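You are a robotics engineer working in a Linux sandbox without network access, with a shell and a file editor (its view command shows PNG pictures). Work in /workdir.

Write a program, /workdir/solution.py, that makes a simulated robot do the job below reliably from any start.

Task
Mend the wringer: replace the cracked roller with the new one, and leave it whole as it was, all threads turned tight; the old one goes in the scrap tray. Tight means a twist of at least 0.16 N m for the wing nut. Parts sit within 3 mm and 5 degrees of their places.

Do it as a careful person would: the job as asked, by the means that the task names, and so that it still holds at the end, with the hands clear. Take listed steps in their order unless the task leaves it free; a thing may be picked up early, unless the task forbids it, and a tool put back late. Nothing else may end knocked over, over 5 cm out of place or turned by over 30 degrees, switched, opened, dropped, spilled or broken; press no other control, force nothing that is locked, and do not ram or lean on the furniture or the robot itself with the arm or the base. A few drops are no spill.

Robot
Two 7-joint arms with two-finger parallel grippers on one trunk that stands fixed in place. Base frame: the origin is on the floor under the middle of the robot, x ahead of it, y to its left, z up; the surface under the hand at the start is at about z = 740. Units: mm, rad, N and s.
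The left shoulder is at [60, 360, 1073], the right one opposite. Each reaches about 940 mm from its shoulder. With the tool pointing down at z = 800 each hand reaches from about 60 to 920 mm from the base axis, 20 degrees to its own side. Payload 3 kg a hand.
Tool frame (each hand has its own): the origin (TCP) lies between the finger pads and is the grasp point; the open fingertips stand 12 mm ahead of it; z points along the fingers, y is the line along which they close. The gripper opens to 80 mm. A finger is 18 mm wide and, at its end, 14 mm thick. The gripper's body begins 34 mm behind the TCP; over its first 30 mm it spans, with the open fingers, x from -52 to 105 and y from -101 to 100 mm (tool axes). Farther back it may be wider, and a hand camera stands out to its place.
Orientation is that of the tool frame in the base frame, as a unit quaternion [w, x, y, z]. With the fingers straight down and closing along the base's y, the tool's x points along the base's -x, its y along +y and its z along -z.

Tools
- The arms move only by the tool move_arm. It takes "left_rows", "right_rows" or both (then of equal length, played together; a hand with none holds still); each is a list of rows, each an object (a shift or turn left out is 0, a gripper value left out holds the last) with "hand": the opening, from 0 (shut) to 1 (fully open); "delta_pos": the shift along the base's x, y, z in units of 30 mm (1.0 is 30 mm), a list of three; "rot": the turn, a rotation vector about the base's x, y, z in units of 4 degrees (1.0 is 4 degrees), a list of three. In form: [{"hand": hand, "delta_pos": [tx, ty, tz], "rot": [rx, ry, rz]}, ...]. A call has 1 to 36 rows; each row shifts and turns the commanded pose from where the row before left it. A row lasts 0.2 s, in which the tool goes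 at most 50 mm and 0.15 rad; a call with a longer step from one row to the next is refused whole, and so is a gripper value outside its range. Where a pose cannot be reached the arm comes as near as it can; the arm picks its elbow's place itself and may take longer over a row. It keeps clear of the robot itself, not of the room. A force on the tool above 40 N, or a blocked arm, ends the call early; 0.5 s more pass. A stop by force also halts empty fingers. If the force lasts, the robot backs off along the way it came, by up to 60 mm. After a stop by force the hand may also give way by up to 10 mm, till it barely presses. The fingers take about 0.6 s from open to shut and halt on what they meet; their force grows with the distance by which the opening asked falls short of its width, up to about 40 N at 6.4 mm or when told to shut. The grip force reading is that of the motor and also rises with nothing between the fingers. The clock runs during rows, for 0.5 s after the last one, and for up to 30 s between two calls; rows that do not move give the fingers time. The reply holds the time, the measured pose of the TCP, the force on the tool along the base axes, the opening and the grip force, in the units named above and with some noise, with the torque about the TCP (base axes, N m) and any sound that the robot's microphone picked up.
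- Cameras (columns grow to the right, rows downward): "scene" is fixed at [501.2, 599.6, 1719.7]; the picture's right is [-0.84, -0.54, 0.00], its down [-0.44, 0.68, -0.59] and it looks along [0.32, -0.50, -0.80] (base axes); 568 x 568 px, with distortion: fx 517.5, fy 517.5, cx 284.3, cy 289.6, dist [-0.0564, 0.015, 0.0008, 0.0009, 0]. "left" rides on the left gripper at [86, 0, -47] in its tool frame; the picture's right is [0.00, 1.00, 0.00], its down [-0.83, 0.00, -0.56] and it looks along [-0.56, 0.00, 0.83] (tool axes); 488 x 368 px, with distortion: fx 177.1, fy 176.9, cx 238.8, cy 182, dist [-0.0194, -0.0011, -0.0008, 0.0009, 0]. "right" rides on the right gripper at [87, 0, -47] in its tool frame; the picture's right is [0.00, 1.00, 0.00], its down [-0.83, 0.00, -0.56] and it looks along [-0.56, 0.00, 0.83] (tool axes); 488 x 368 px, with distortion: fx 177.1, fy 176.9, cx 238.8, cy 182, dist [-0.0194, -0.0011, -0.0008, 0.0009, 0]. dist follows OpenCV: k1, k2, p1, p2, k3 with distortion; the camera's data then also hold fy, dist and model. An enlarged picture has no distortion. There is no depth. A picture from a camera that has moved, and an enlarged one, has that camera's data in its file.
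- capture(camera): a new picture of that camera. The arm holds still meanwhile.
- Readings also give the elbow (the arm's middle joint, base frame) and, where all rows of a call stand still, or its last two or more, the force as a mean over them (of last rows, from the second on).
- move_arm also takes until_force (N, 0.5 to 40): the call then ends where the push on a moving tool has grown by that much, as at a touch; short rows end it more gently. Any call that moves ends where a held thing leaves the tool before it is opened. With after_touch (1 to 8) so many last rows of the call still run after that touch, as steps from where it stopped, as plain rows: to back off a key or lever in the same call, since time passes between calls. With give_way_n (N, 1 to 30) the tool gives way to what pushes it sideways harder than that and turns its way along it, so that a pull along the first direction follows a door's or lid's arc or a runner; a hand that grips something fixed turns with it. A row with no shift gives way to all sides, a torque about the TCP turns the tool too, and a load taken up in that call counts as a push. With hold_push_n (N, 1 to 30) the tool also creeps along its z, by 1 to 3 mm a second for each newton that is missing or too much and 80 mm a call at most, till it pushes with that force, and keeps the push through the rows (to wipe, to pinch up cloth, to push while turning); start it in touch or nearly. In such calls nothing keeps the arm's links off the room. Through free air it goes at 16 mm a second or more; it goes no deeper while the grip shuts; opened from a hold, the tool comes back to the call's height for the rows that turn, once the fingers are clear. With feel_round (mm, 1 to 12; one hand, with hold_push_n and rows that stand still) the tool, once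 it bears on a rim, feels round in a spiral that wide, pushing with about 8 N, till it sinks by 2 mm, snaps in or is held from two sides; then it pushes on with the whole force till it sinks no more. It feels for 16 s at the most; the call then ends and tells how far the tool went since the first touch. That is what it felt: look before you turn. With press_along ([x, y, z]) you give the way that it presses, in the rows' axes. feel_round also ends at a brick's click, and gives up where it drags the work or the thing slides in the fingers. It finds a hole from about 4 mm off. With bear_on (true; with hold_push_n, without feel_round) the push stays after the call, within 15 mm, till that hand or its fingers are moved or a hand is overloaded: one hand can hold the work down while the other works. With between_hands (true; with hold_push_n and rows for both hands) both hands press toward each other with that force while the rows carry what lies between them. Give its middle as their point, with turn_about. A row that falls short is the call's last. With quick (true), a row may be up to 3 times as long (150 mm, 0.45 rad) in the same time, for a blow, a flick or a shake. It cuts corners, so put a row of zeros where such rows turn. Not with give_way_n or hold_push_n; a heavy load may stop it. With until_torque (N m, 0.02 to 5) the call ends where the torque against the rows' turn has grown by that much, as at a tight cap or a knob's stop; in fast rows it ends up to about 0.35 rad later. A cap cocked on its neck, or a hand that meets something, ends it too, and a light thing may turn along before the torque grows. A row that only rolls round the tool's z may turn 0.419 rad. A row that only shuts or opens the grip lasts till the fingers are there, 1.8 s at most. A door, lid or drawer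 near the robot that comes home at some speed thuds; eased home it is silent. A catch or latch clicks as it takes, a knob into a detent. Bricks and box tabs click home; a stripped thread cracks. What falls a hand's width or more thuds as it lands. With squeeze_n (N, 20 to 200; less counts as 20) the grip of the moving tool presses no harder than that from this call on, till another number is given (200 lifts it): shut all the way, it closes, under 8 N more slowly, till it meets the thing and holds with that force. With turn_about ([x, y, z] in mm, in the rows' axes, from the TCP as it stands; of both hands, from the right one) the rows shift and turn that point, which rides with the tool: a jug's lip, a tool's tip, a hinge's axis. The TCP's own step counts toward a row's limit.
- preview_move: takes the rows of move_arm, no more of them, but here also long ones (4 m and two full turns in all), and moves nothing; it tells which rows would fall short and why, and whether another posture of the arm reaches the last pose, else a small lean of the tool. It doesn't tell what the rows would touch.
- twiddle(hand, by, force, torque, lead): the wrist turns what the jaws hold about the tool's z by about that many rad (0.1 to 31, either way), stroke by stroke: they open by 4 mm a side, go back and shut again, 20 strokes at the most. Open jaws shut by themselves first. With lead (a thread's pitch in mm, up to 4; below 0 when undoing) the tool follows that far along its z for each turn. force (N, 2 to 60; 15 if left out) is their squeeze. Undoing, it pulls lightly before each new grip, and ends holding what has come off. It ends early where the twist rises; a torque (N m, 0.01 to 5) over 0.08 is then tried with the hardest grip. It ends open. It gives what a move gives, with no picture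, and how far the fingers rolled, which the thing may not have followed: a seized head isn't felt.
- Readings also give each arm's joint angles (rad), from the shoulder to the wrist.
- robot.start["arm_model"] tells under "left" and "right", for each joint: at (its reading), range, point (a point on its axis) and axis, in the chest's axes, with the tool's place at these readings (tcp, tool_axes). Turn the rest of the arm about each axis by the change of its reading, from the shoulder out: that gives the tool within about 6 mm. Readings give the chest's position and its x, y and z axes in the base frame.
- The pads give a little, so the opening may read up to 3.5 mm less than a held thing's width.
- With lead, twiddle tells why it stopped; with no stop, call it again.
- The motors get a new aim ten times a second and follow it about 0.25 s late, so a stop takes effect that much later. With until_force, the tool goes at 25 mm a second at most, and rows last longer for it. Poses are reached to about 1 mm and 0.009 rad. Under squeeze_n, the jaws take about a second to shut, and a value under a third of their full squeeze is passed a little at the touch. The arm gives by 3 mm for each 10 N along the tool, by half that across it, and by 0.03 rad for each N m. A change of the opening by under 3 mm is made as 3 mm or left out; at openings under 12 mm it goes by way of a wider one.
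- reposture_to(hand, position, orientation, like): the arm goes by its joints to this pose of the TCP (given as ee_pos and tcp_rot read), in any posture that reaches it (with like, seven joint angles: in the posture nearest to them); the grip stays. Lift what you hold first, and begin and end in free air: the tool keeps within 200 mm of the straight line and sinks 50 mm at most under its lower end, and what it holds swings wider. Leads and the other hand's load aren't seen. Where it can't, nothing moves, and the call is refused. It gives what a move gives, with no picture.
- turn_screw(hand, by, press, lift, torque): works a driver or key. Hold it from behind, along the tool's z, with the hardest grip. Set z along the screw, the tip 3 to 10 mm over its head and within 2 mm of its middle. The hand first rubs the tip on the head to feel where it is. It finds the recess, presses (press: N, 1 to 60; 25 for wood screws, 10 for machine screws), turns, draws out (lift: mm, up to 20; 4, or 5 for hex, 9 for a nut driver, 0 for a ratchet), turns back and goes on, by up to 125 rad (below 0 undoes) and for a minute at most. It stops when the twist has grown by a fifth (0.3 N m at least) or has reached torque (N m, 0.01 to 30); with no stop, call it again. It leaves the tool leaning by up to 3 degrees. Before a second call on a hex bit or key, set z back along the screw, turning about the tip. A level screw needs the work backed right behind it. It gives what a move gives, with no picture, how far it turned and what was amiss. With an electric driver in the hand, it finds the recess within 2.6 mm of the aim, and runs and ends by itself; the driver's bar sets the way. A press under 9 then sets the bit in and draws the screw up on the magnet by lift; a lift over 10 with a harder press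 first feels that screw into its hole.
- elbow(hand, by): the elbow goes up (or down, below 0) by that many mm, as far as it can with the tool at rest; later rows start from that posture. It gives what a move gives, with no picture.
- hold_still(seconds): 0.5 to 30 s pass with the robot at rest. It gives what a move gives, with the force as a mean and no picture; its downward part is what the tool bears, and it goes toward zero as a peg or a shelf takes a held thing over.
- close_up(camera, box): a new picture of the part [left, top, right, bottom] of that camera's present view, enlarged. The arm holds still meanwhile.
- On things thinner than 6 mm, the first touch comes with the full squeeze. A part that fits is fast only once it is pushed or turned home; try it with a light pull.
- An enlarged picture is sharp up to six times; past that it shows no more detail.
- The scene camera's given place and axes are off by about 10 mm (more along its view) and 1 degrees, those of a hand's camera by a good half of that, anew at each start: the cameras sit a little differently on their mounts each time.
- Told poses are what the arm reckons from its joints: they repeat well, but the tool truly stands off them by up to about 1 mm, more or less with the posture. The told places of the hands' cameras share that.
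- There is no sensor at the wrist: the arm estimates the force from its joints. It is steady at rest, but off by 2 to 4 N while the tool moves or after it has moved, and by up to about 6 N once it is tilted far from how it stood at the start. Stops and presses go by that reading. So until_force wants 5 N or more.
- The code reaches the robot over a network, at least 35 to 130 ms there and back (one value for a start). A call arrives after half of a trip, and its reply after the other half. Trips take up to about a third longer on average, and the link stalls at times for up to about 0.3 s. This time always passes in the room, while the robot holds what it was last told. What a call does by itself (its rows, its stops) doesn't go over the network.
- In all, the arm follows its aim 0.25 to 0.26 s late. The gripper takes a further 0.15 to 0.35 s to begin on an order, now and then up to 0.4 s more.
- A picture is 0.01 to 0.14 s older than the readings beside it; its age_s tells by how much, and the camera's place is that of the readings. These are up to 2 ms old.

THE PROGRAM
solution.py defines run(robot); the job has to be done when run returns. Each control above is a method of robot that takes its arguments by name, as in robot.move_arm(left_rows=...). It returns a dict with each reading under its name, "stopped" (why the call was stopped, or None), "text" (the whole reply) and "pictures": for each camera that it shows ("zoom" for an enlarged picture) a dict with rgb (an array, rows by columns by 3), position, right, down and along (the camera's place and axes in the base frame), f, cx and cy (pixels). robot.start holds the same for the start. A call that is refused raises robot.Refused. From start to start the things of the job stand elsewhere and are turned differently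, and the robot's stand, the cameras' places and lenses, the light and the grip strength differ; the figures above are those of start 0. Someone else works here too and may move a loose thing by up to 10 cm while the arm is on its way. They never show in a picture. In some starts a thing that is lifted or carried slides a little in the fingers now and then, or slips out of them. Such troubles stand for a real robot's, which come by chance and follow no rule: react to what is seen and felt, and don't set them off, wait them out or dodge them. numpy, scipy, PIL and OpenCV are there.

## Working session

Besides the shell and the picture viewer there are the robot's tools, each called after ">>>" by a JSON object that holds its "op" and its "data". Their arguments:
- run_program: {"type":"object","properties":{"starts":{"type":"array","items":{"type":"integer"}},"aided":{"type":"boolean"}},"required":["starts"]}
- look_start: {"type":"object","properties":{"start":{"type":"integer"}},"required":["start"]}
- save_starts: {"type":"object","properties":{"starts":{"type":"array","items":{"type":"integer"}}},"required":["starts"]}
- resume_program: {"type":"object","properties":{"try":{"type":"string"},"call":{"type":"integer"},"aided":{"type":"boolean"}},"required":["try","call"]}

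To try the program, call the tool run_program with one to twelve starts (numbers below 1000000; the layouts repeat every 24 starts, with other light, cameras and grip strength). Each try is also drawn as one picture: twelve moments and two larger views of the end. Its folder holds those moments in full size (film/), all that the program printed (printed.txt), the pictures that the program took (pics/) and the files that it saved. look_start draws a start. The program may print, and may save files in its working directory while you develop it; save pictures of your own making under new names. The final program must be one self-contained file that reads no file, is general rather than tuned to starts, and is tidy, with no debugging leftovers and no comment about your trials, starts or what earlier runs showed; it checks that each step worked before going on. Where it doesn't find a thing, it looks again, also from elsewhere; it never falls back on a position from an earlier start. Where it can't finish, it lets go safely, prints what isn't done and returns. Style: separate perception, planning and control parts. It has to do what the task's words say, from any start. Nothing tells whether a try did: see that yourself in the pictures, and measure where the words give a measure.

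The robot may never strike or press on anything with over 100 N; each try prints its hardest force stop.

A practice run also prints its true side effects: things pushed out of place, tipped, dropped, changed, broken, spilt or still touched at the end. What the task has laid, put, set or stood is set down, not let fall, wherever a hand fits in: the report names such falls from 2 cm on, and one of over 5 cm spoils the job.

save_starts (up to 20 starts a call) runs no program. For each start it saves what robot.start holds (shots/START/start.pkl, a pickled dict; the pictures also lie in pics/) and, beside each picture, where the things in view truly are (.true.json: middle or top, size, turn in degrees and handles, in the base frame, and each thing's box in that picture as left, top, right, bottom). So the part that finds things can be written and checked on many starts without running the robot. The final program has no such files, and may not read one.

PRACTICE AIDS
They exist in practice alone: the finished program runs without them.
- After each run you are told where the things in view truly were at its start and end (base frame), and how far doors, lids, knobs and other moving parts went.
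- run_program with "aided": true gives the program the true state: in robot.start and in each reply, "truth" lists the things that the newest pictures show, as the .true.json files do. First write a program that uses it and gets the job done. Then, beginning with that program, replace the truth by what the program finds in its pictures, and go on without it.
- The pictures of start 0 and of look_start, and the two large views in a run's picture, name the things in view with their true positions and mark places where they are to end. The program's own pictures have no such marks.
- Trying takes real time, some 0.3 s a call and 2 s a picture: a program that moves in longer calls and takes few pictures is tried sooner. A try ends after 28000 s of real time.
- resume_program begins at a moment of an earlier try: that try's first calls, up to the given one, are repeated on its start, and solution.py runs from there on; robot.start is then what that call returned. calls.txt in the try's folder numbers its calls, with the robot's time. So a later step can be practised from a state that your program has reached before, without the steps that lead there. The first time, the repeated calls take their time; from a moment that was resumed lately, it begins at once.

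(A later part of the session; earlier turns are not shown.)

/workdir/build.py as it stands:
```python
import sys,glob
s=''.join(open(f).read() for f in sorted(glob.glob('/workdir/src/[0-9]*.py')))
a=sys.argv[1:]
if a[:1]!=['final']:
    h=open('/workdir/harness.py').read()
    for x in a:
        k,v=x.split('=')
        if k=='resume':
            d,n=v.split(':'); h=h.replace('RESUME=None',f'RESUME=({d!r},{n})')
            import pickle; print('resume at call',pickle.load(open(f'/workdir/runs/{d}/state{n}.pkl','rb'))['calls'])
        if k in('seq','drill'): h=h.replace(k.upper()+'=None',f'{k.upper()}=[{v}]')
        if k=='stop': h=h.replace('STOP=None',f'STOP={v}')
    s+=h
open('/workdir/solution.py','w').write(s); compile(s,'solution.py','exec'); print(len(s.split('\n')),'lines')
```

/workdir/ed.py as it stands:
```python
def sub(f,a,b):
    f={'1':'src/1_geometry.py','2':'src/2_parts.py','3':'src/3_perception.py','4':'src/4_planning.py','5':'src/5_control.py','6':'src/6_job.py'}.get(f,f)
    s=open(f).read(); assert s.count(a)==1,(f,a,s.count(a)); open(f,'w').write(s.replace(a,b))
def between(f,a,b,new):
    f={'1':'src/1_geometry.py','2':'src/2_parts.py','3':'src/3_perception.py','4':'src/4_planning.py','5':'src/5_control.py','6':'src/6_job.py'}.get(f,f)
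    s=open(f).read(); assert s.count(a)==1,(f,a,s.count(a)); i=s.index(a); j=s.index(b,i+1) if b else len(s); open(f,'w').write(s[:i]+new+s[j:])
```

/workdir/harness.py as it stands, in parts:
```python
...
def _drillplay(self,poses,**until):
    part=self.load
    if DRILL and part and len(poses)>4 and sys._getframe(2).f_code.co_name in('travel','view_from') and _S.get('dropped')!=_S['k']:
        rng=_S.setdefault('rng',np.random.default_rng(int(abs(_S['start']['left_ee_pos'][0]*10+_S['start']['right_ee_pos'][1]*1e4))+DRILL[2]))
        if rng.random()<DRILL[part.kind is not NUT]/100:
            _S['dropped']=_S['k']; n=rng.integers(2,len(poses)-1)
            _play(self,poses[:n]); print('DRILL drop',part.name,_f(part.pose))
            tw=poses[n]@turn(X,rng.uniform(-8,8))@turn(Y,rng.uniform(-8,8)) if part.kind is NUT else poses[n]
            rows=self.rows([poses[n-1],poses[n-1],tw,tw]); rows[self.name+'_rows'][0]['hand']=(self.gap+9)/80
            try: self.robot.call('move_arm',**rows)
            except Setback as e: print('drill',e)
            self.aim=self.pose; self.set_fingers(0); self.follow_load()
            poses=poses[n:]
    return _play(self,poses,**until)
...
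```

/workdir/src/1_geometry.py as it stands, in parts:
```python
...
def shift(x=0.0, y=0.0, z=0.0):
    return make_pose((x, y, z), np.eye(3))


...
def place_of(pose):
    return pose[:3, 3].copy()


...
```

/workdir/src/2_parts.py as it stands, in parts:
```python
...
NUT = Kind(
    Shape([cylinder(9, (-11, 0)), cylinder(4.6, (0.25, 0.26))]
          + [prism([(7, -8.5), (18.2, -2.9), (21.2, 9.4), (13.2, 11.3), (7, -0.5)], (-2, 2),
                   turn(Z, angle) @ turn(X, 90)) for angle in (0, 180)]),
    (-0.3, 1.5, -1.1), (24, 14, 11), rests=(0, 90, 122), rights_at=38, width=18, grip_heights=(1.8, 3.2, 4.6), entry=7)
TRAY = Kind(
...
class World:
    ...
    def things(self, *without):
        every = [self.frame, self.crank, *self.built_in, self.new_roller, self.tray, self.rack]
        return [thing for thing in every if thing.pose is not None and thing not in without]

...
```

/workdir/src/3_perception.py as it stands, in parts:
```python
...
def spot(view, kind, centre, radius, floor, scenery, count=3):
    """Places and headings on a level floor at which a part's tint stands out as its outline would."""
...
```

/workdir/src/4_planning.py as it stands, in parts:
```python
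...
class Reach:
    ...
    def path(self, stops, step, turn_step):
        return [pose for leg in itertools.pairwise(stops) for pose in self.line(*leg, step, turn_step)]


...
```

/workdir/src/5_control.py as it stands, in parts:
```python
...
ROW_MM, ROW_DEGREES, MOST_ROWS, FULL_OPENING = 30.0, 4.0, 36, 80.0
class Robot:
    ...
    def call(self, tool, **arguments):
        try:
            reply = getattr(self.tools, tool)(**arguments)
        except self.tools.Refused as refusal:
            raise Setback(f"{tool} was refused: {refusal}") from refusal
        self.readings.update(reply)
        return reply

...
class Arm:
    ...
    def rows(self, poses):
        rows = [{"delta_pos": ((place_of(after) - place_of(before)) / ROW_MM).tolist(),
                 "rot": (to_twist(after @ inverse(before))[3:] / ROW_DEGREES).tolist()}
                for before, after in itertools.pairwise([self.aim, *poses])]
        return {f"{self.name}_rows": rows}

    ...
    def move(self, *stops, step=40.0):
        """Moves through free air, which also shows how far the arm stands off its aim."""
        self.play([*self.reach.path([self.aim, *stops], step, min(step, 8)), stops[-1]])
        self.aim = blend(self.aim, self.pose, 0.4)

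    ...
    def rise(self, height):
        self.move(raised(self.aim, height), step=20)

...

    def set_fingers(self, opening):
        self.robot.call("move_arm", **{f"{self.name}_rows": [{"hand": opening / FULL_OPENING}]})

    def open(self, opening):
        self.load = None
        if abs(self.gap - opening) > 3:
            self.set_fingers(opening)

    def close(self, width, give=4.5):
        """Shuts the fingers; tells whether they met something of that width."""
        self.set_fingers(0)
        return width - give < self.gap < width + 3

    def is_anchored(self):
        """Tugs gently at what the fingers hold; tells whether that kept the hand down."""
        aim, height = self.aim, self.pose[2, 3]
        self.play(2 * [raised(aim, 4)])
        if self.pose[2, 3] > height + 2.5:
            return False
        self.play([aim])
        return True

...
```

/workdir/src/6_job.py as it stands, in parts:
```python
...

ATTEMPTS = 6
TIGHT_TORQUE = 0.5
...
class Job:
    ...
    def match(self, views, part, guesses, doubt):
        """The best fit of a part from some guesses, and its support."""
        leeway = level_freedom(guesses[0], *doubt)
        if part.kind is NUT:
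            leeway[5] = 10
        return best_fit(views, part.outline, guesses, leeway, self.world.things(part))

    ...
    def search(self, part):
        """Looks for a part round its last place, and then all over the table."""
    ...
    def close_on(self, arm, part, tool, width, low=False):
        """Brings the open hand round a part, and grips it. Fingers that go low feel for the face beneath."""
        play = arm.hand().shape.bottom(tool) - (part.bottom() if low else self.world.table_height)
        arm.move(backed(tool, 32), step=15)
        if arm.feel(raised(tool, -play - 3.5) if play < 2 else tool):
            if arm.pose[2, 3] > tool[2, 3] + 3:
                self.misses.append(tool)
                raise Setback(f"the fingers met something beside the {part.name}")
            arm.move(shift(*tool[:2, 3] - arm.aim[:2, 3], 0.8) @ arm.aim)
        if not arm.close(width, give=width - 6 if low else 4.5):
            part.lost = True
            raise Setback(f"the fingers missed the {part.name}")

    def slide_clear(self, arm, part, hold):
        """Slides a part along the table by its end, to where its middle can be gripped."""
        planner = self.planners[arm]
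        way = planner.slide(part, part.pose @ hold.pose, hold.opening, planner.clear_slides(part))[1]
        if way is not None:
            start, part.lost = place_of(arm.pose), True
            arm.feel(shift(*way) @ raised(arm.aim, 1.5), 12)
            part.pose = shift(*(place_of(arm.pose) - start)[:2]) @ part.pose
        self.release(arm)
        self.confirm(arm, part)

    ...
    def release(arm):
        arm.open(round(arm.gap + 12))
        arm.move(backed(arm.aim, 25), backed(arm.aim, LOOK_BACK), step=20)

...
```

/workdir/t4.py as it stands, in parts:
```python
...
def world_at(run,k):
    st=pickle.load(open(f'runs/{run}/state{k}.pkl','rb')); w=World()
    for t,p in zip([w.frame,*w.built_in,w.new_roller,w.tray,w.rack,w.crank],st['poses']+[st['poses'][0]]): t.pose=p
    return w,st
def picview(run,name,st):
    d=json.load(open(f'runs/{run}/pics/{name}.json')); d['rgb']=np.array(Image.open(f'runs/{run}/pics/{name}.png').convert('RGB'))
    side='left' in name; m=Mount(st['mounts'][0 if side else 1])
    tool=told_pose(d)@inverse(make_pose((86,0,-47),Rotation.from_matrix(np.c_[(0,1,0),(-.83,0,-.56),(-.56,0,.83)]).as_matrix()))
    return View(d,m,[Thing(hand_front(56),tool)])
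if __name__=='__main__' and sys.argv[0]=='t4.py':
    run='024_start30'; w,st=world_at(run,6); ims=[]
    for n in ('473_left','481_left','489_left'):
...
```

```bash
cd /workdir && cat > t5.py <<'EOF'
import sys; exec(open('/workdir/t4.py').read())
def dataset():
    D=[]
    for run in [os.path.basename(r) for r in sorted(glob.glob('runs/02[1-4]_*'))]:
        caps=[int(l.split()[0]) for l in open(f'runs/{run}/calls.txt') if l.split()[-1]=='capture']
        pics=[os.path.basename(f)[:-4] for f in sorted(glob.glob(f'runs/{run}/pics/*.png')) if 'zoom' not in f and '000_' not in f]
        if len(caps)!=len(pics): print('skip',run); continue
        L=open(f'runs/{run}/log.txt').read().split('\n'); k=0; call=0; pend=[]
        for ln in L:
            if ln.startswith('STEP'): k=int(ln.split()[1]); side=ln
            m=re.match(r'  \.(\d+) ',ln)
            if m: call=int(m.group(1))
            if 'sightings nut' in ln and call+1 in caps and (not pend or pend[-1][0]!=call+1): pend.append((call+1,k,'right wing' in side))
            m=re.search(r'verify nut q=(\S+) \[(\S+) (\S+) (\S+)\|',ln)
            if m and float(m.group(1))>.8:
                for c,kk,r in pend: D.append((run,pics[caps.index(c)],kk,r,np.array([float(x) for x in m.groups()[1:]])))
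                pend=[]
        if run=='024_start30':
            for c,kk,r in pend[:3]: D.append((run,pics[caps.index(c)],kk,r,np.array([698,379,751.])))
    out=[]
    for run,pic,k,r,pos in D:
        w,st=world_at(run,k)
        if not os.path.exists(f'runs/{run}/state{k}.pkl'): continue
        out.append((run,pic,picview(run,pic,st),w.things(w.nuts[int(r)]),pos))
    return out
D=dataset(); print(len(D))
import dataclasses
def rank(tint,patch):
    k=dataclasses.replace(NUT,tint=tint,patch=patch); R=[]
    for run,pic,v,sc,pos in D:
        ps=spot(v,k,pos+(20,10,0),260,740,sc,12); d=[np.linalg.norm(place_of(p)[:2]-pos[:2]) for p in ps]
        i=next((i for i,x in enumerate(d) if x<18),99); R.append(i)
    return R
if sys.argv[0]=='t5.py':
  for tint in ((-0.3,1.5,-1.1),(-1,2.35,-1),(-0.6,2.1,-1.1),(-1.4,2.8,-1),(-0.6,1.9,-1.1),(-1,2.5,-1)):
    for patch in ((24,14,11),(18,14,11)):
        print(tint,patch,' '.join(map(str,rank(tint,patch))),flush=True)
EOF
python3 t5.py
```

```text
51
(-0.3, 1.5, -1.1) (24, 14, 11) 0 2 0 0 0 0 0 0 0 0 0 0 4 0 5 0 5 0 3 0 4 0 0 0 0 0 0 0 1 0 0 0 0 1 0 0 1 0 0 0 0 0 1 0 5 1 9 1 4 4 99
(-0.3, 1.5, -1.1) (18, 14, 11) 0 2 0 0 0 0 0 0 0 0 0 6 5 0 6 0 6 0 5 0 5 0 0 0 0 0 0 0 1 0 0 0 0 1 0 0 1 0 0 0 0 0 2 0 4 4 9 2 3 6 99
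(-1, 2.35, -1) (24, 14, 11) 0 0 0 0 0 0 0 0 0 0 0 0 0 0 0 0 0 0 0 0 0 0 0 0 0 0 0 0 0 0 0 0 0 0 0 0 0 0 0 0 0 0 0 0 0 0 2 0 0 0 0
(-1, 2.35, -1) (18, 14, 11) 0 0 0 0 0 0 0 0 0 0 0 0 0 0 0 0 0 0 0 0 0 0 0 0 0 0 0 0 0 0 0 0 0 0 0 0 0 0 0 0 0 0 0 0 0 0 1 0 0 0 0
(-0.6, 2.1, -1.1) (24, 14, 11) 0 0 0 0 0 0 0 0 0 0 0 0 0 0 0 0 0 0 0 0 0 0 0 0 0 0 0 0 0 0 0 0 0 0 0 0 0 0 0 0 0 0 1 0 0 0 1 0 0 0 0
(-0.6, 2.1, -1.1) (18, 14, 11) 0 0 0 0 0 0 0 0 0 0 0 0 0 0 0 0 0 0 0 0 0 0 0 0 0 0 0 0 0 0 0 0 0 0 0 0 0 0 0 0 0 0 1 0 0 0 1 0 0 0 0
(-1.4, 2.8, -1) (24, 14, 11) 0 0 0 0 0 0 0 0 0 0 0 0 0 0 0 0 0 0 0 0 0 0 0 0 0 0 0 0 0 0 0 0 0 0 0 0 0 0 0 0 0 0 0 0 0 0 1 0 0 0 0
(-1.4, 2.8, -1) (18, 14, 11) 0 0 0 0 0 0 0 0 0 0 0 0 0 0 0 0 0 0 0 0 0 0 0 0 0 0 0 0 0 0 0 0 0 0 0 0 0 0 0 0 0 0 0 0 0 1 0 0 0 0 0
(-0.6, 1.9, -1.1) (24, 14, 11) 0 1 0 0 0 0 0 0 0 0 0 0 0 0 1 0 0 0 0 0 0 0 0 0 0 0 0 0 0 0 0 0 0 0 0 0 0 0 0 0 0 0 0 0 0 0 5 0 0 0 0
(-0.6, 1.9, -1.1) (18, 14, 11) 0 1 0 0 0 0 0 0 0 0 0 0 2 0 2 0 2 0 2 0 2 0 0 0 0 0 0 0 0 0 0 0 0 0 0 0 1 0 0 0 0 0 1 0 0 2 4 1 0 1 0
(-1, 2.5, -1) (24, 14, 11) 0 0 0 0 0 0 0 0 0 0 0 0 0 0 0 0 0 0 0 0 0 0 0 0 0 0 0 0 0 0 0 0 0 0 0 0 0 0 0 0 0 0 0 0 0 0 1 1 0 0 0
(-1, 2.5, -1) (18, 14, 11) 0 0 0 0 0 0 0 0 0 0 0 0 0 0 0 0 0 0 0 0 0 0 0 0 0 0 0 0 0 0 0 0 0 0 0 0 0 0 0 0 0 0 0 0 0 1 0 1 0 0 0
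```

```bash
cd /workdir && cat > /tmp/e.py <<'EOF'
from ed import *
sub('2',"(-0.3, 1.5, -1.1), (24, 14, 11)","(-1.2, 2.6, -1), (20, 14, 11)")
sub('5','''    def set_fingers(self, opening):
        self.robot.call("move_arm", **{f"{self.name}_rows": [{"hand": opening / FULL_OPENING}]})
''','''    def set_fingers(self, opening, **limit):
        self.robot.call("move_arm", **{f"{self.name}_rows": [{"hand": opening / FULL_OPENING}]}, **limit)
''')
between('5','''    def close(self, width''','''    def is_anchored''','''    def close(self, width, gently=False):
        """Shuts the fingers; tells whether they met something of that width, or gently, anything at all."""
        self.set_fingers(0, squeeze_n=20 if gently else 200)
        return (6 if gently else width - 4.5) < self.gap < width + 3

''')
sub('6','''            arm.move(shift(*tool[:2, 3] - arm.aim[:2, 3], 0.8) @ arm.aim)
        if not arm.close(width, give=width - 6 if low else 4.5):''','''            arm.move(shift(*tool[:2, 3] - arm.aim[:2, 3], -0.3 if low else 0.8) @ arm.aim)
        if not arm.close(width, gently=low):''')
sub('6','''        self.release(arm)
        place = shift(*part.pose''','''        if arm.hold.low:
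            arm.rise(0.8)
        self.release(arm)
        place = shift(*part.pose''')
sub('6',"ATTEMPTS = 6","ATTEMPTS = 10")
sub('harness.py',"rows=self.rows([poses[n-1],poses[n-1],tw,tw]);","rows=self.rows([poses[n-1],poses[n-1],poses[n-1],tw,tw,tw]);")
sub('harness.py',"(self.gap+9)/80","(self.gap+16)/80")
EOF
python3 /tmp/e.py; grep -A2 "DRILL" runs/024_start25/log.txt | cut -c1-150 | head -24; python3 build.py seq=0,1,9,2,10,1,9,2,10 drill=90,0,1
```

```text
DRILL drop left wing nut [628.9 519.5 888.1|44.2 p0.6 r-0.7]
  .135 t247 l n4 [628.7 518.  914.1] y44.6 F[1.5 1.4 0.4] Tz0.04 g25.9 j7=0.39  !!heard: thud
  .136 t248 l n1 [628.9 517.9 915. ] y44.6 F[0.9 1.7 0.7] Tz0.07 g0.0 j7=0.39 
--
DRILL drop right wing nut [765.2 -427.7 841.1|122.0 p-0.2 r-0.1]
drill move_arm was refused: row 3 steps farther than a row can; nothing moved
  .279 t502 r n1 [ 763.6 -427.   841.4] y-35.7 F[0.3 1.6 0.8] Tz0.10 g16.3 j7=0.45 
--
DRILL drop right wing nut [762.4 -424.5 958.8|105.6 p0.1 r0.5]
drill move_arm was refused: row 3 steps farther than a row can; nothing moved
  .297 t532 r n1 [ 763.  -424.2  960.5] y105.5 F[ 0.1 -0.7  0.3] Tz-0.04 g17.0 j7=-1.80 
--
DRILL drop left wing nut [603.6 520.0 803.1|90.3 p-0.7 r0.8]
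drill move_arm was refused: row 3 steps farther than a row can; nothing moved
  .401 t726 l n1 [602.9 521.9 801.7] y-90.8 F[-0.6  0.5  1.5] Tz0.05 g17.3 j7=-1.42 
--
DRILL drop left wing nut [666.0 318.7 957.0|173.7 p-0.6 r-0.1]
drill move_arm was refused: row 3 steps farther than a row can; nothing moved
  .419 t752 l n1 [664.  319.3 959.9] y-6.1 F[ 0.9 -0.8  0.5] Tz-0.05 g17.0 j7=0.16 
--
DRILL drop right wing nut [655.1 -321.6 900.9|-140.0 p0.2 r0.1]
drill move_arm was refused: row 3 steps farther than a row can; nothing moved
  .525 t943 r n1 [ 653.1 -323.5  898.9] y37.6 F[-0.2  2.1 -0.3] Tz-0.10 g17.0 j7=-0.58 
--
1997 lines
```

>>> {"op": "run_program", "data": {"starts": [26,27,30,31], "aided": true}}

```text
start 26: the program ran to its end; ended at 75 s after 49 calls; force stops 0; side effects: none; picture: runs/025_start26/film.png
truly, at the start (base frame, mm): new roller middle [576.0, 403.0, 762.0], turned -85.0 degrees; bearing yoke middle [770.0, 50.0, 875.0], turned -90.0 degrees; pressure bar middle [770.0, 50.0, 906.0], turned -90.0 degrees; wing nut middle [770.0, 184.0, 926.0], turned -90.0 degrees; wing nut middle [770.0, -84.0, 926.0], turned -90.0 degrees; cracked roller middle [770.0, 50.0, 844.0], turned -90.0 degrees; scrap top [773.0, -282.0, 744.0], turned 5.0 degrees
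truly, at the end (base frame, mm): new roller middle [576.0, 403.0, 762.0], turned -85.0 degrees; bearing yoke middle [770.0, 50.0, 875.0], turned -90.0 degrees; pressure bar middle [770.0, 50.0, 906.0], turned -90.0 degrees; wing nut middle [770.0, 184.0, 926.0], turned -90.0 degrees; wing nut middle [770.0, -84.0, 926.0], turned -90.0 degrees; cracked roller middle [770.0, 50.0, 844.0], turned -90.0 degrees; scrap top [773.0, -282.0, 744.0], turned 5.0 degrees; wringer crank middle [770.0, 32.0, 797.0], turned to 0.0 degrees (shut 0.0, open 360.0); scrap tray middle [773.0, -282.0, 752.0], turned 5.0 degrees
truly, parts that move: wringer crank turns from 0 (shut) to 360 (open) degrees: 0 at the start, 0 to 0 on the way, 0 at the end
CRASH

start 27: the program ran to its end; ended at 1307 s after 723 calls; force stops 0; side effects: none; picture: runs/025_start27/film.png
truly, at the start (base frame, mm): new roller middle [701.0, 194.0, 762.0], turned 10.0 degrees; bearing yoke middle [720.0, 0.0, 875.0], turned -90.0 degrees; pressure bar middle [720.0, 0.0, 906.0], turned -90.0 degrees; wing nut middle [720.0, 134.0, 926.0], turned -90.0 degrees; wing nut middle [720.0, -134.0, 926.0], turned -90.0 degrees; cracked roller middle [720.0, 0.0, 844.0], turned -90.0 degrees; scrap top [860.0, -235.0, 744.0], turned 30.0 degrees
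truly, at the end (base frame, mm): new roller middle [701.0, 194.0, 762.0], turned 10.0 degrees; bearing yoke middle [720.0, 0.0, 875.0], turned -90.0 degrees; pressure bar middle [720.0, 0.0, 906.0], turned -90.0 degrees; wing nut middle [720.0, 134.0, 927.0], turned -156.0 degrees; wing nut middle [720.0, -134.0, 927.0], turned -25.0 degrees; cracked roller middle [720.0, 0.0, 844.0], turned -90.0 degrees; scrap top [860.0, -235.0, 744.0], turned 30.0 degrees; wringer crank middle [720.0, -18.0, 797.0], turned to 0.0 degrees (shut 0.0, open 360.0); scrap tray middle [860.0, -235.0, 752.0], turned 30.0 degrees
truly, parts that move: wringer crank turns from 0 (shut) to 360 (open) degrees: 0 at the start, 0 to 0 on the way, 0 at the end
DRILL drop left wing nut [623.6 401.7 870.2|28.2 p0.4 r0.5]
Setback (take off the left wing nut): the left wing nut slipped out of the fingers.
DRILL drop left wing nut [622.6 376.5 774.4|12.1 p0.1 r62.3]
Setback (screw on the left wing nut): the left wing nut slipped out of the fingers.
Setback (screw on the left wing nut): stopped in row 11 (left hand): the held thing left the tool; the commanded pose is now the measured one.
DRILL drop right wing nut [703.3 -157.7 952.2|-71.1 p-0.5 r-0.6]
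DRILL drop right wing nut [601.0 -354.0 843.1|104.7 p-0.3 r-0.2]
Setback (screw on the right wing nut): the right wing nut slipped out of the fingers.
DRILL drop left wing nut [679.7 245.9 957.7|66.7 p0.4 r-0.3]
Setback (screw on the left wing nut): the left wing nut slipped out of the fingers.
Setback (screw on the left wing nut): stopped in row 10 (left hand): the held thing left the tool; the commanded pose is now the measured one.
Setback (screw on the left wing nut): the left hand fell short.
DRILL drop right wing nut [672.8 -212.7 936.0|107.0 p0.1 r-0.0]
DRILL drop right wing nut [636.8 -282.0 957.3|75.3 p0.7 r-0.2]
The wringer is mended.

start 30: the program ran to its end; ended at 380 s after 230 calls; force stops 0; side effects: none; picture: runs/025_start30/film.png
truly, at the start (base frame, mm): new roller middle [737.0, 338.0, 770.0], turned 8.0 degrees; bearing yoke middle [770.0, 50.0, 875.0], turned -90.0 degrees; pressure bar middle [770.0, 50.0, 906.0], turned -90.0 degrees; wing nut middle [770.0, 184.0, 926.0], turned -90.0 degrees; wing nut middle [770.0, -84.0, 926.0], turned -90.0 degrees; cracked roller middle [770.0, 50.0, 844.0], turned -90.0 degrees; scrap top [815.0, -291.0, 744.0], turned -5.0 degrees
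truly, at the end (base frame, mm): new roller middle [737.0, 338.0, 770.0], turned 8.0 degrees; bearing yoke middle [770.0, 50.0, 875.0], turned -90.0 degrees; pressure bar middle [770.0, 50.0, 906.0], turned -90.0 degrees; wing nut middle [917.0, 293.0, 751.0], turned 95.0 degrees; wing nut middle [770.0, -84.0, 926.0], turned -90.0 degrees; cracked roller middle [770.0, 50.0, 844.0], turned -90.0 degrees; scrap top [815.0, -291.0, 744.0], turned -5.0 degrees; scrap tray middle [815.0, -291.0, 752.0], turned -5.0 degrees
truly, parts that move: wringer crank turns from 0 (shut) to 360 (open) degrees: 0 at the start, 0 to 0 on the way, 0 at the end
Setback (take off the left wing nut): the left wing nut slipped out of the fingers.
Setback (screw on the left wing nut): no hand can take the left wing nut as it lies.
Setback (screw on the left wing nut): no hand can take the left wing nut as it lies.
Setback (screw on the left wing nut): no hand can take the left wing nut as it lies.
Setback (screw on the left wing nut): no hand can take the left wing nut as it lies.
Setback (screw on the left wing nut): no hand can take the left wing nut as it lies.
Setback (screw on the left wing nut): no hand can take the left wing nut as it lies.
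Setback (screw on the left wing nut): no hand can take the left wing nut as it lies.
Setback (screw on the left wing nut): no hand can take the left wing nut as it lies.
Setback (screw on the left wing nut): no hand can take the left wing nut as it lies.
Setback (screw on the left wing nut): no hand can take the left wing nut as it lies.
Stopped: could not screw on the left wing nut. Not done: screw on the left wing nut; take off the right wing nut; screw on the right wing nut; take off the left wing nut; screw on the left wing nut; t

start 31: the program ran to its end; ended at 342 s after 219 calls; force stops 0; side effects: none; picture: runs/025_start31/film.png
truly, at the start (base frame, mm): new roller middle [635.0, 178.0, 762.0], turned 161.0 degrees; bearing yoke middle [720.0, -50.0, 875.0], turned -90.0 degrees; pressure bar middle [720.0, -50.0, 906.0], turned -90.0 degrees; wing nut middle [720.0, 84.0, 926.0], turned -90.0 degrees; wing nut middle [720.0, -184.0, 926.0], turned -90.0 degrees; cracked roller middle [720.0, -50.0, 844.0], turned -90.0 degrees; scrap top [833.0, -382.0, 744.0], turned 14.0 degrees
truly, at the end (base frame, mm): new roller middle [633.0, 172.0, 762.0], turned 161.0 degrees; bearing yoke middle [720.0, -50.0, 875.0], turned -90.0 degrees; pressure bar middle [719.0, -50.0, 906.0], turned -90.0 degrees; wing nut middle [710.0, 202.0, 754.0], turned 97.0 degrees; wing nut middle [720.0, -184.0, 926.0], turned -90.0 degrees; cracked roller middle [720.0, -50.0, 844.0], turned -90.0 degrees; scrap top [833.0, -382.0, 744.0], turned 14.0 degrees; scrap tray middle [833.0, -382.0, 752.0], turned 14.0 degrees
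truly, parts that move: wringer crank turns from 0 (shut) to 360 (open) degrees: 0 at the start, 0 to 0 on the way, 0 at the end
DRILL drop left wing nut [711.8 105.3 953.3|2.4 p0.0 r0.4]
Setback (take off the left wing nut): the left wing nut slipped out of the fingers.
Setback (screw on the left wing nut): no hand can take the left wing nut as it lies.
Setback (screw on the left wing nut): no hand can take the left wing nut as it lies.
Setback (screw on the left wing nut): no hand can take the left wing nut as it lies.
Setback (screw on the left wing nut): no hand can take the left wing nut as it lies.
Setback (screw on the left wing nut): no hand can take the left wing nut as it lies.
Setback (screw on the left wing nut): no hand can take the left wing nut as it lies.
Setback (screw on the left wing nut): no hand can take the left wing nut as it lies.
Setback (screw on the left wing nut): no hand can take the left wing nut as it lies.
Setback (screw on the left wing nut): no hand can take the left wing nut as it lies.
Setback (screw on the left wing nut): no hand can take the left wing nut as it lies.
Stopped: could not screw on the left wing nut. Not done: screw on the left wing nut; take off the right wing nut; screw on the right wing nut; take off the left wing nut; screw on the left wing nut; t
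```

```bash
cd /workdir; tail -40 runs/025_start26/log.txt; wc -l src/*
```

```text
  fit18 fit_spotted roller q=0.51 [654.8 -594.3 762.7|-179.5 p-1.5 r0.1] from [650.5 -584.9 762.2|166.0 p0.0 r0.0] n3 0.2s
  fit19 fit_spotted tray q=0.86 [766.9 -241.3 742.1|-178.0 p1.1 r1.5] from [702.5 -224.2 740.2|173.1 p0.0 r0.0] n3 0.2s
  fit20 fit_spotted tray q=0.93 [769.3 -282.5 741.0|6.1 p0.4 r0.2] from [778.7 -284.5 740.2|0.0 p0.0 r0.0] n3 0.2s
  fit21 fit_spotted tray q=0.64 [1130.9 498.1 739.8|72.5 p-4.2 r0.5] from [826.0 259.8 740.2|173.1 p0.0 r0.0] n3 0.2s
  fit22 fit_spotted tray q=0.95 [768.2 -283.1 739.2|3.9 p1.6 r-0.4] from [779.5 -279.9 740.2|0.0 p0.0 r0.0] n3 0.2s
  fit23 fit_spotted rack q=0.85 [805.4 366.1 742.3|0.2 p0.6 r0.1] from [812.5 369.8 740.2|0.0 p0.0 r0.0] n2 0.1s
  fit24 fit_spotted rack q=0.57 [637.3 -415.9 740.6|-0.6 p1.4 r0.2] from [632.7 -158.5 740.2|20.0 p0.0 r0.0] n2 0.1s
  fit25 fit_spotted rack q=0.72 [806.5 371.2 741.8|0.4 p-0.7 r0.1] from [808.0 369.8 740.2|0.0 p0.0 r0.0] n3 0.2s
  fit26 fit_spotted rack q=0.58 [631.3 -424.5 740.2|0.5 p0.9 r0.6] from [633.5 -153.9 740.2|20.0 p0.0 r0.0] n2 0.2s
  .48 t75 l n7 [663.6 386.4 973.7] y-0.1 F[-0.1 -0.6 -0.4] Tz-0.14 g80.0 j7=0.02 
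Traceback (most recent call last):
  File "solution.py", line 1991, in run
    job.run()
    ~~~~~~~^^
  File "solution.py", line 1317, in run
    self.persist(name, step, part)
    ~~~~~~~~~~~~^^^^^^^^^^^^^^^^^^
  File "solution.py", line 1945, in _logpersist
    _persist(self,name,step,part)
    ~~~~~~~~^^^^^^^^^^^^^^^^^^^^^
  File "solution.py", line 1328, in persist
    return step(part) if part else step()
                                   ~~~~^^
  File "solution.py", line 1412, in survey
    self.search(part)
    ~~~~~~~~~~~^^^^^^
  File "solution.py", line 1483, in search
    fits = self.sightings(arm, view, part, place) if view else []
           ~~~~~~~~~~~~~~^^^^^^^^^^^^^^^^^^^^^^^^
  File "solution.py", line 1497, in sightings
    if part.seat is not None and separation(world.seat_of(part), part.pose) < 200:
                                 ~~~~~~~~~~^^^^^^^^^^^^^^^^^^^^^^^^^^^^^^^^
  File "solution.py", line 91, in separation
    return np.linalg.norm(place_of(first) - place_of(second))
                                            ~~~~~~~~^^^^^^^^
  File "solution.py", line 62, in place_of
    return pose[:3, 3].copy()
           ~~~~^^^^^^^
TypeError: 'NoneType' object is not subscriptable
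CRASH
  207 src/1_geometry.py
  141 src/2_parts.py
  328 src/3_perception.py
  438 src/4_planning.py
  161 src/5_control.py
  612 src/6_job.py
 1887 total
```

```bash
cd /workdir; cat src/1_geometry.py src/2_parts.py
```

```text
"""Mend a wringer: take it apart, swap the cracked roller for the new one, and build it up again.

Lengths are in mm and angles in degrees. A pose is a 4 x 4 matrix in the base frame. In a
part's own frame, x runs along the part and z points up.
"""
import functools
import itertools
from dataclasses import dataclass

import cv2
import numpy as np
from scipy.ndimage import binary_fill_holes
from scipy.spatial.transform import Rotation


class Setback(Exception):
    """An attempt went wrong, and may be made again."""


class Failure(Exception):
    """The job cannot be finished."""


# ======================================================================================
# Geometry
# ======================================================================================

X, Y, Z = np.eye(3)


def make_pose(position, rotation):
    pose = np.eye(4)
    pose[:3, :3], pose[:3, 3] = rotation, position
    return pose


def shift(x=0.0, y=0.0, z=0.0):
    return make_pose((x, y, z), np.eye(3))


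def from_twist(twist):
    return make_pose(twist[:3], Rotation.from_rotvec(twist[3:], degrees=True).as_matrix())


def to_twist(pose):
    return np.r_[pose[:3, 3], Rotation.from_matrix(pose[:3, :3]).as_rotvec(degrees=True)]


def turn(axis, angle):
    return from_twist(np.r_[0, 0, 0, angle * axis])


def inverse(pose):
    return make_pose(-pose[:3, :3].T @ pose[:3, 3], pose[:3, :3].T)


def transform(pose, points):
    return np.asarray(points, float) @ pose[:3, :3].T + pose[:3, 3]


def place_of(pose):
    return pose[:3, 3].copy()


def blend(first, second, share):
    return first @ from_twist(share * to_twist(inverse(first) @ second))


def raised(pose, height):
    return shift(z=height) @ pose


def backed(tool, distance):
    return tool @ shift(z=-distance)


def heading(pose):
    """The direction of a pose's x axis, seen from above."""
    return np.degrees(np.arctan2(pose[1, 0], pose[0, 0]))


def angle_between(first, second):
    return np.degrees(np.arccos(np.clip(first @ second, -1, 1)))


def slant(pose):
    return angle_between(pose[:3, 2], Z)


def separation(first, second):
    return np.linalg.norm(place_of(first) - place_of(second))


def wrap(angle, period=360.0):
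    return (angle + period / 2) % period - period / 2


def unit(vectors):
    return vectors / np.maximum(np.linalg.norm(vectors, axis=-1, keepdims=True), 1e-9)


def prism(polygon, span, pose=np.eye(4)):
    """The two rings of corners of a convex, counter-clockwise polygon drawn out along z."""
    return transform(pose, [np.c_[polygon, np.full(len(polygon), z)] for z in span])


def box(xs, ys, zs):
    (x0, x1), (y0, y1) = sorted(xs), sorted(ys)
    return prism([(x0, y0), (x1, y0), (x1, y1), (x0, y1)], zs)


def cylinder(radius, span, pose=np.eye(4)):
    angles = np.linspace(0, 2 * np.pi, 32, endpoint=False)
    return prism(radius * np.c_[np.cos(angles), np.sin(angles)], span, pose)


def rounded_rectangle(length, width, radius):
    centres = np.array([(1, 1), (-1, 1), (-1, -1), (1, -1)]) * (length / 2 - radius, width / 2 - radius)
    angles = np.radians(90 * np.arange(4)[:, None] + np.linspace(0, 90, 5))
    return (centres[:, None] + radius * np.dstack([np.cos(angles), np.sin(angles)])).reshape(-1, 2)


class Shape:
    """A union of prisms, kept as the planes of their faces and as their edges."""

    def __init__(self, prisms, grain=12):
        self.prisms = prisms
        normals, anchors, starts, ends, faces, self.first_faces = [], [], [], [], [], []
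        for bottom, top in prisms:
            first, count = len(normals), len(bottom)
            this, after = np.arange(count), np.roll(np.arange(count), -1)
            up = unit(top[0] - bottom[0])
            self.first_faces.append(first)
            normals += [*unit(np.cross(bottom[after] - bottom, up)), -up, up]
            anchors += [*bottom, bottom[0], top[0]]
            starts += [*bottom, *top, *bottom[after]]
            ends += [*bottom[after], *top[after], *top[after]]
            faces += [*(first + np.c_[np.tile(this, 3), np.r_[np.repeat([count, count + 1], count), after]])]
        self.normals, self.starts, self.faces = np.array(normals), np.array(starts), np.array(faces)
        self.offsets = (self.normals * anchors).sum(1)
        self.spans = np.array(ends) - self.starts
        self.sharp = (self.normals[self.faces[:, 0]] * self.normals[self.faces[:, 1]]).sum(1) < 0.85
        self.skeleton = np.r_[self.starts[::2], self.edge_points(self.sharp, grain)[0]]
        self.radius = np.linalg.norm(self.starts, axis=1).max()

    def bottom(self, pose):
        return transform(pose, self.starts)[:, 2].min()

    def resting(self, roll):
        """The pose in which the shape, rolled about its x axis, touches the plane z = 0."""
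        return raised(turn(X, roll), -self.bottom(turn(X, roll)))

    def distances(self, points):
        """About how far each point lies outside each prism; negative inside."""
        return np.maximum.reduceat(points @ self.normals.T - self.offsets, self.first_faces, axis=-1)

    def edge_points(self, chosen, spacing):
        """Points along the chosen edges, each with the stretch of edge that it stands for."""
        starts, spans = self.starts[chosen], self.spans[chosen]
        counts = np.ceil(np.linalg.norm(spans, axis=1) / spacing).astype(int)
        edge = np.repeat(np.arange(len(counts)), counts)
        index = np.arange(counts.sum()) - np.repeat(np.cumsum(counts) - counts, counts)
        steps = spans[edge] / counts[edge, None]
        return starts[edge] + steps * (index[:, None] + 0.5), steps

    def outline(self, eye, spacing):
        """Points on the silhouette and the creases that face an eye, but not on seams."""
        facing = (self.normals @ eye > self.offsets)[self.faces]
        points, steps = self.edge_points((facing[:, 0] != facing[:, 1]) | (self.sharp & facing[:, 0]), spacing)
        alone = (self.distances(points) < 0.2).sum(1) == 1
        return points[alone], steps[alone]

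    def hides(self, eye, points):
        """Which points lie behind the shape, seen from an eye."""
        rate = ((points - eye) @ self.normals.T).astype(np.float32)
        rate[np.abs(rate) < 1e-6] = 1e-6
        crossing = (self.offsets - 0.15 - self.normals @ eye).astype(np.float32) / rate
        enter = np.maximum.reduceat(np.where(rate < 0, crossing, 0), self.first_faces, axis=1)
        leave = np.minimum.reduceat(np.where(rate > 0, crossing, 1), self.first_faces, axis=1)
        return (enter < np.minimum(leave, 1)).any(1)


class Thing:
    """A shape and where it is."""

    def __init__(self, shape, pose):
        self.shape, self.pose = shape, pose

    def points(self):
        return transform(self.pose, self.shape.skeleton)

    def bottom(self):
        return self.shape.bottom(self.pose)

    def distance(self, points):
        return self.shape.distances(transform(inverse(self.pose), points)).min(-1)

    def hides(self, eye, points):
        to_local = inverse(self.pose)
        return self.shape.hides(transform(to_local, eye), transform(to_local, points))

    def gap_to(self, other):
        """About how much room there is between two things; exact only when it is small."""
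        apart = separation(self.pose, other.pose) - self.shape.radius - other.shape.radius
        if apart > 30:
            return apart
        return min(self.distance(other.points()).min(), other.distance(self.points()).min())


# ======================================================================================
# The things of the job
# ======================================================================================

TABLE_HEIGHT = 740.0
BOTH = (1, -1)
LYING = turn(Y, 90)
STUD_X, STUD_TOP = 134.0, 182.0
THREAD_PITCH = 1.25

FRAME = Shape(
    [box((-160, 160), (-45, 45), (0, 16)), cylinder(22, (-100, 100), shift(z=60) @ LYING)]
    + [solid for end in BOTH for solid in (
        box((end * 124, end * 144), (-28, 28), (16.3, 140)),
        box((end * 102, end * 124), (-28, 28), (16.3, 96)),
        cylinder(4, (140, STUD_TOP - 0.7), shift(end * STUD_X)))]
    + [solid for end in BOTH for side in BOTH for solid in (
        box((end * 106, end * 124), (side * 15.5, side * 28), (96, 140)),
        box((end * 102, end * 106), (side * 9, side * 28), (96, 140)))])
CRANK = Shape([box((-175, -145), (-9, 9), (12, 68)), box((-240, -170), (-14, 14), (6, 38))])


@dataclass(frozen=True, eq=False)
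class Kind:
    """What is known of a sort of part."""

    shape: Shape
    tint: tuple                 # weights of log red, green and blue by which it stands out from the table
    patch: tuple                # length, width and height of the area that shows this tint from above
    rests: tuple = (0,)         # the rolls about its x axis at which it can lie on the table
    rights_at: float = 8.0      # the greatest roll from which it safely rocks back upright
    width: float = 0.0          # between the fingers
    grip_heights: tuple = ()    # of the grasp point above its origin, the best first
    entry: float = 0.0          # how far above its seat it is clear of the wringer
    round: bool = False
    rim: Shape = None           # what shows in pictures, if its shape does not


ROLLER_SHAPE = Shape([cylinder(22, (-100, 100), LYING), cylinder(8, (-122, 122), LYING)])
NEW_ROLLER, OLD_ROLLER = (
    Kind(ROLLER_SHAPE, tint, (200, 42, 22), width=44, grip_heights=(1, 4, 7), entry=58, round=True)
    for tint in ((0, 0.2, 0.8), (0, 1.5, -1)))
YOKE = Kind(
    Shape([box((-107, 107), (-11, 11), (7, 23))]
          + [box((end * 107, end * 123), (-13, 13), (-23, 23)) for end in BOTH]),
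    (1.6, -0.9, -0.3), (246, 22, 35), rests=(0, 90, 180), rights_at=13, width=22, grip_heights=(14,), entry=28)
BAR = Kind(
    Shape([box((-152, 152), (-17, 17), (-8, 8))]
          + [cylinder(5, (8.25, 8.26), shift(end * STUD_X)) for end in BOTH]),
    (1, 0.5, -0.6), (304, 34, 16), width=34, grip_heights=(5, 7.5), entry=24)
NUT = Kind(
    Shape([cylinder(9, (-11, 0)), cylinder(4.6, (0.25, 0.26))]
          + [prism([(7, -8.5), (18.2, -2.9), (21.2, 9.4), (13.2, 11.3), (7, -0.5)], (-2, 2),
                   turn(Z, angle) @ turn(X, 90)) for angle in (0, 180)]),
    (-1.2, 2.6, -1), (20, 14, 11), rests=(0, 90, 122), rights_at=38, width=18, grip_heights=(1.8, 3.2, 4.6), entry=7)
TRAY = Kind(
    Shape([box((-133, 133), (side * 47.5, side * 49.5), (0, 24)) for side in BOTH]
          + [box((end * 142.5, end * 144.5), (-38, 38), (0, 24)) for end in BOTH]),
    (-1, 0, 1), (286, 96, 18), rim=Shape([prism(rounded_rectangle(290, 100, 14), (23, 24))]))
RACK = Kind(Shape([box((-75, 75), (-72, 72), (0, 8))]), (1, 0.5, -0.6), (146, 146, 8))


class Part(Thing):
    """A loose thing. Its seat is its pose in the wringer's frame when that is whole."""

    def __init__(self, name, kind, seat=None):
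        super().__init__(kind.shape, None)
        self.name, self.kind, self.seat = name, kind, seat
        self.outline = kind.rim or kind.shape
        self.lost = False


class World:
    """Everything that has been found so far."""

    def __init__(self):
        self.frame, self.crank = Thing(FRAME, None), Thing(CRANK, None)
        self.nuts = [Part(f"{name} wing nut", NUT, shift(end * STUD_X, 0, 186))
                     for name, end in (("left", 1), ("right", -1))]
        self.bar = Part("pressure bar", BAR, shift(z=166))
        self.yoke = Part("bearing yoke", YOKE, shift(z=135))
        self.old_roller = Part("cracked roller", OLD_ROLLER, shift(z=104))
        self.new_roller = Part("new roller", NEW_ROLLER, shift(z=104))
        self.tray = Part("scrap tray", TRAY)
        self.rack = Part("rack", RACK)
        self.built_in = [*self.nuts, self.bar, self.yoke, self.old_roller]
        self.table = None
        self.kept_free = []

    @property
    def table_height(self):
        return TABLE_HEIGHT if self.frame.pose is None else self.frame.pose[2, 3]

    def things(self, *without):
        every = [self.frame, self.crank, *self.built_in, self.new_roller, self.tray, self.rack]
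        return [thing for thing in every if thing.pose is not None and thing not in without]

    def whole_wringer(self):
        """The shape of the wringer as it stands at first."""
        return Shape(FRAME.prisms + [transform(part.seat, solid)
                                     for part in self.built_in for solid in part.shape.prisms])

    def set_wringer(self, pose):
        self.frame.pose = self.crank.pose = pose
        for part in self.built_in:
            part.pose = self.seat_of(part)

    def seat_of(self, part):
        return self.frame.pose @ part.seat

    def floors(self, part):
        """The heights of the level faces that a part may have come to lie on."""
        over_bar = part.kind is NUT and self.is_seated(self.bar) and part.gap_to(self.bar) < 90
        return [self.table_height] + ([self.bar.pose[2, 3] + 8] if over_bar else [])

    def destinations(self, part):
        """The poses that will do for a part at the end, the best first."""
        if part is self.old_roller:
            return [self.tray.pose @ shift(x, 0, 26) for x in (0, 10, -10)]
        return [self.seat_of(part) @ turn(Z, angle) for angle in ((0, 60, 120) if part.kind is NUT else (0,))]

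    def is_seated(self, part):
        if part.seat is None:
            return False
        error = inverse(self.seat_of(part)) @ part.pose
        askew = angle_between(np.abs(error[:3, 0]), X) > 2.5 or (slant(error) > 4.5 and not part.kind.round)
        return np.linalg.norm(place_of(error) * (0.5, 1, 1)) < 2.8 and not askew

    def on_stud(self, nut):
        x, y, z = place_of(nut.pose) - place_of(self.seat_of(nut))
        return np.hypot(x, y) < 4 and -3 < z < NUT.entry + 3 and slant(nut.pose) < 10

    def is_aside(self, part):
        """Whether a part lies clear of the wringer and of the tray."""
        low = part.bottom() < self.table_height + 12
        return low and min(part.gap_to(self.frame), part.gap_to(self.tray)) > 2 and not self.in_tray(part)

    def in_tray(self, part):
        return bool((np.abs(transform(inverse(self.tray.pose), part.points())) < (146, 51, 54)).all())
```

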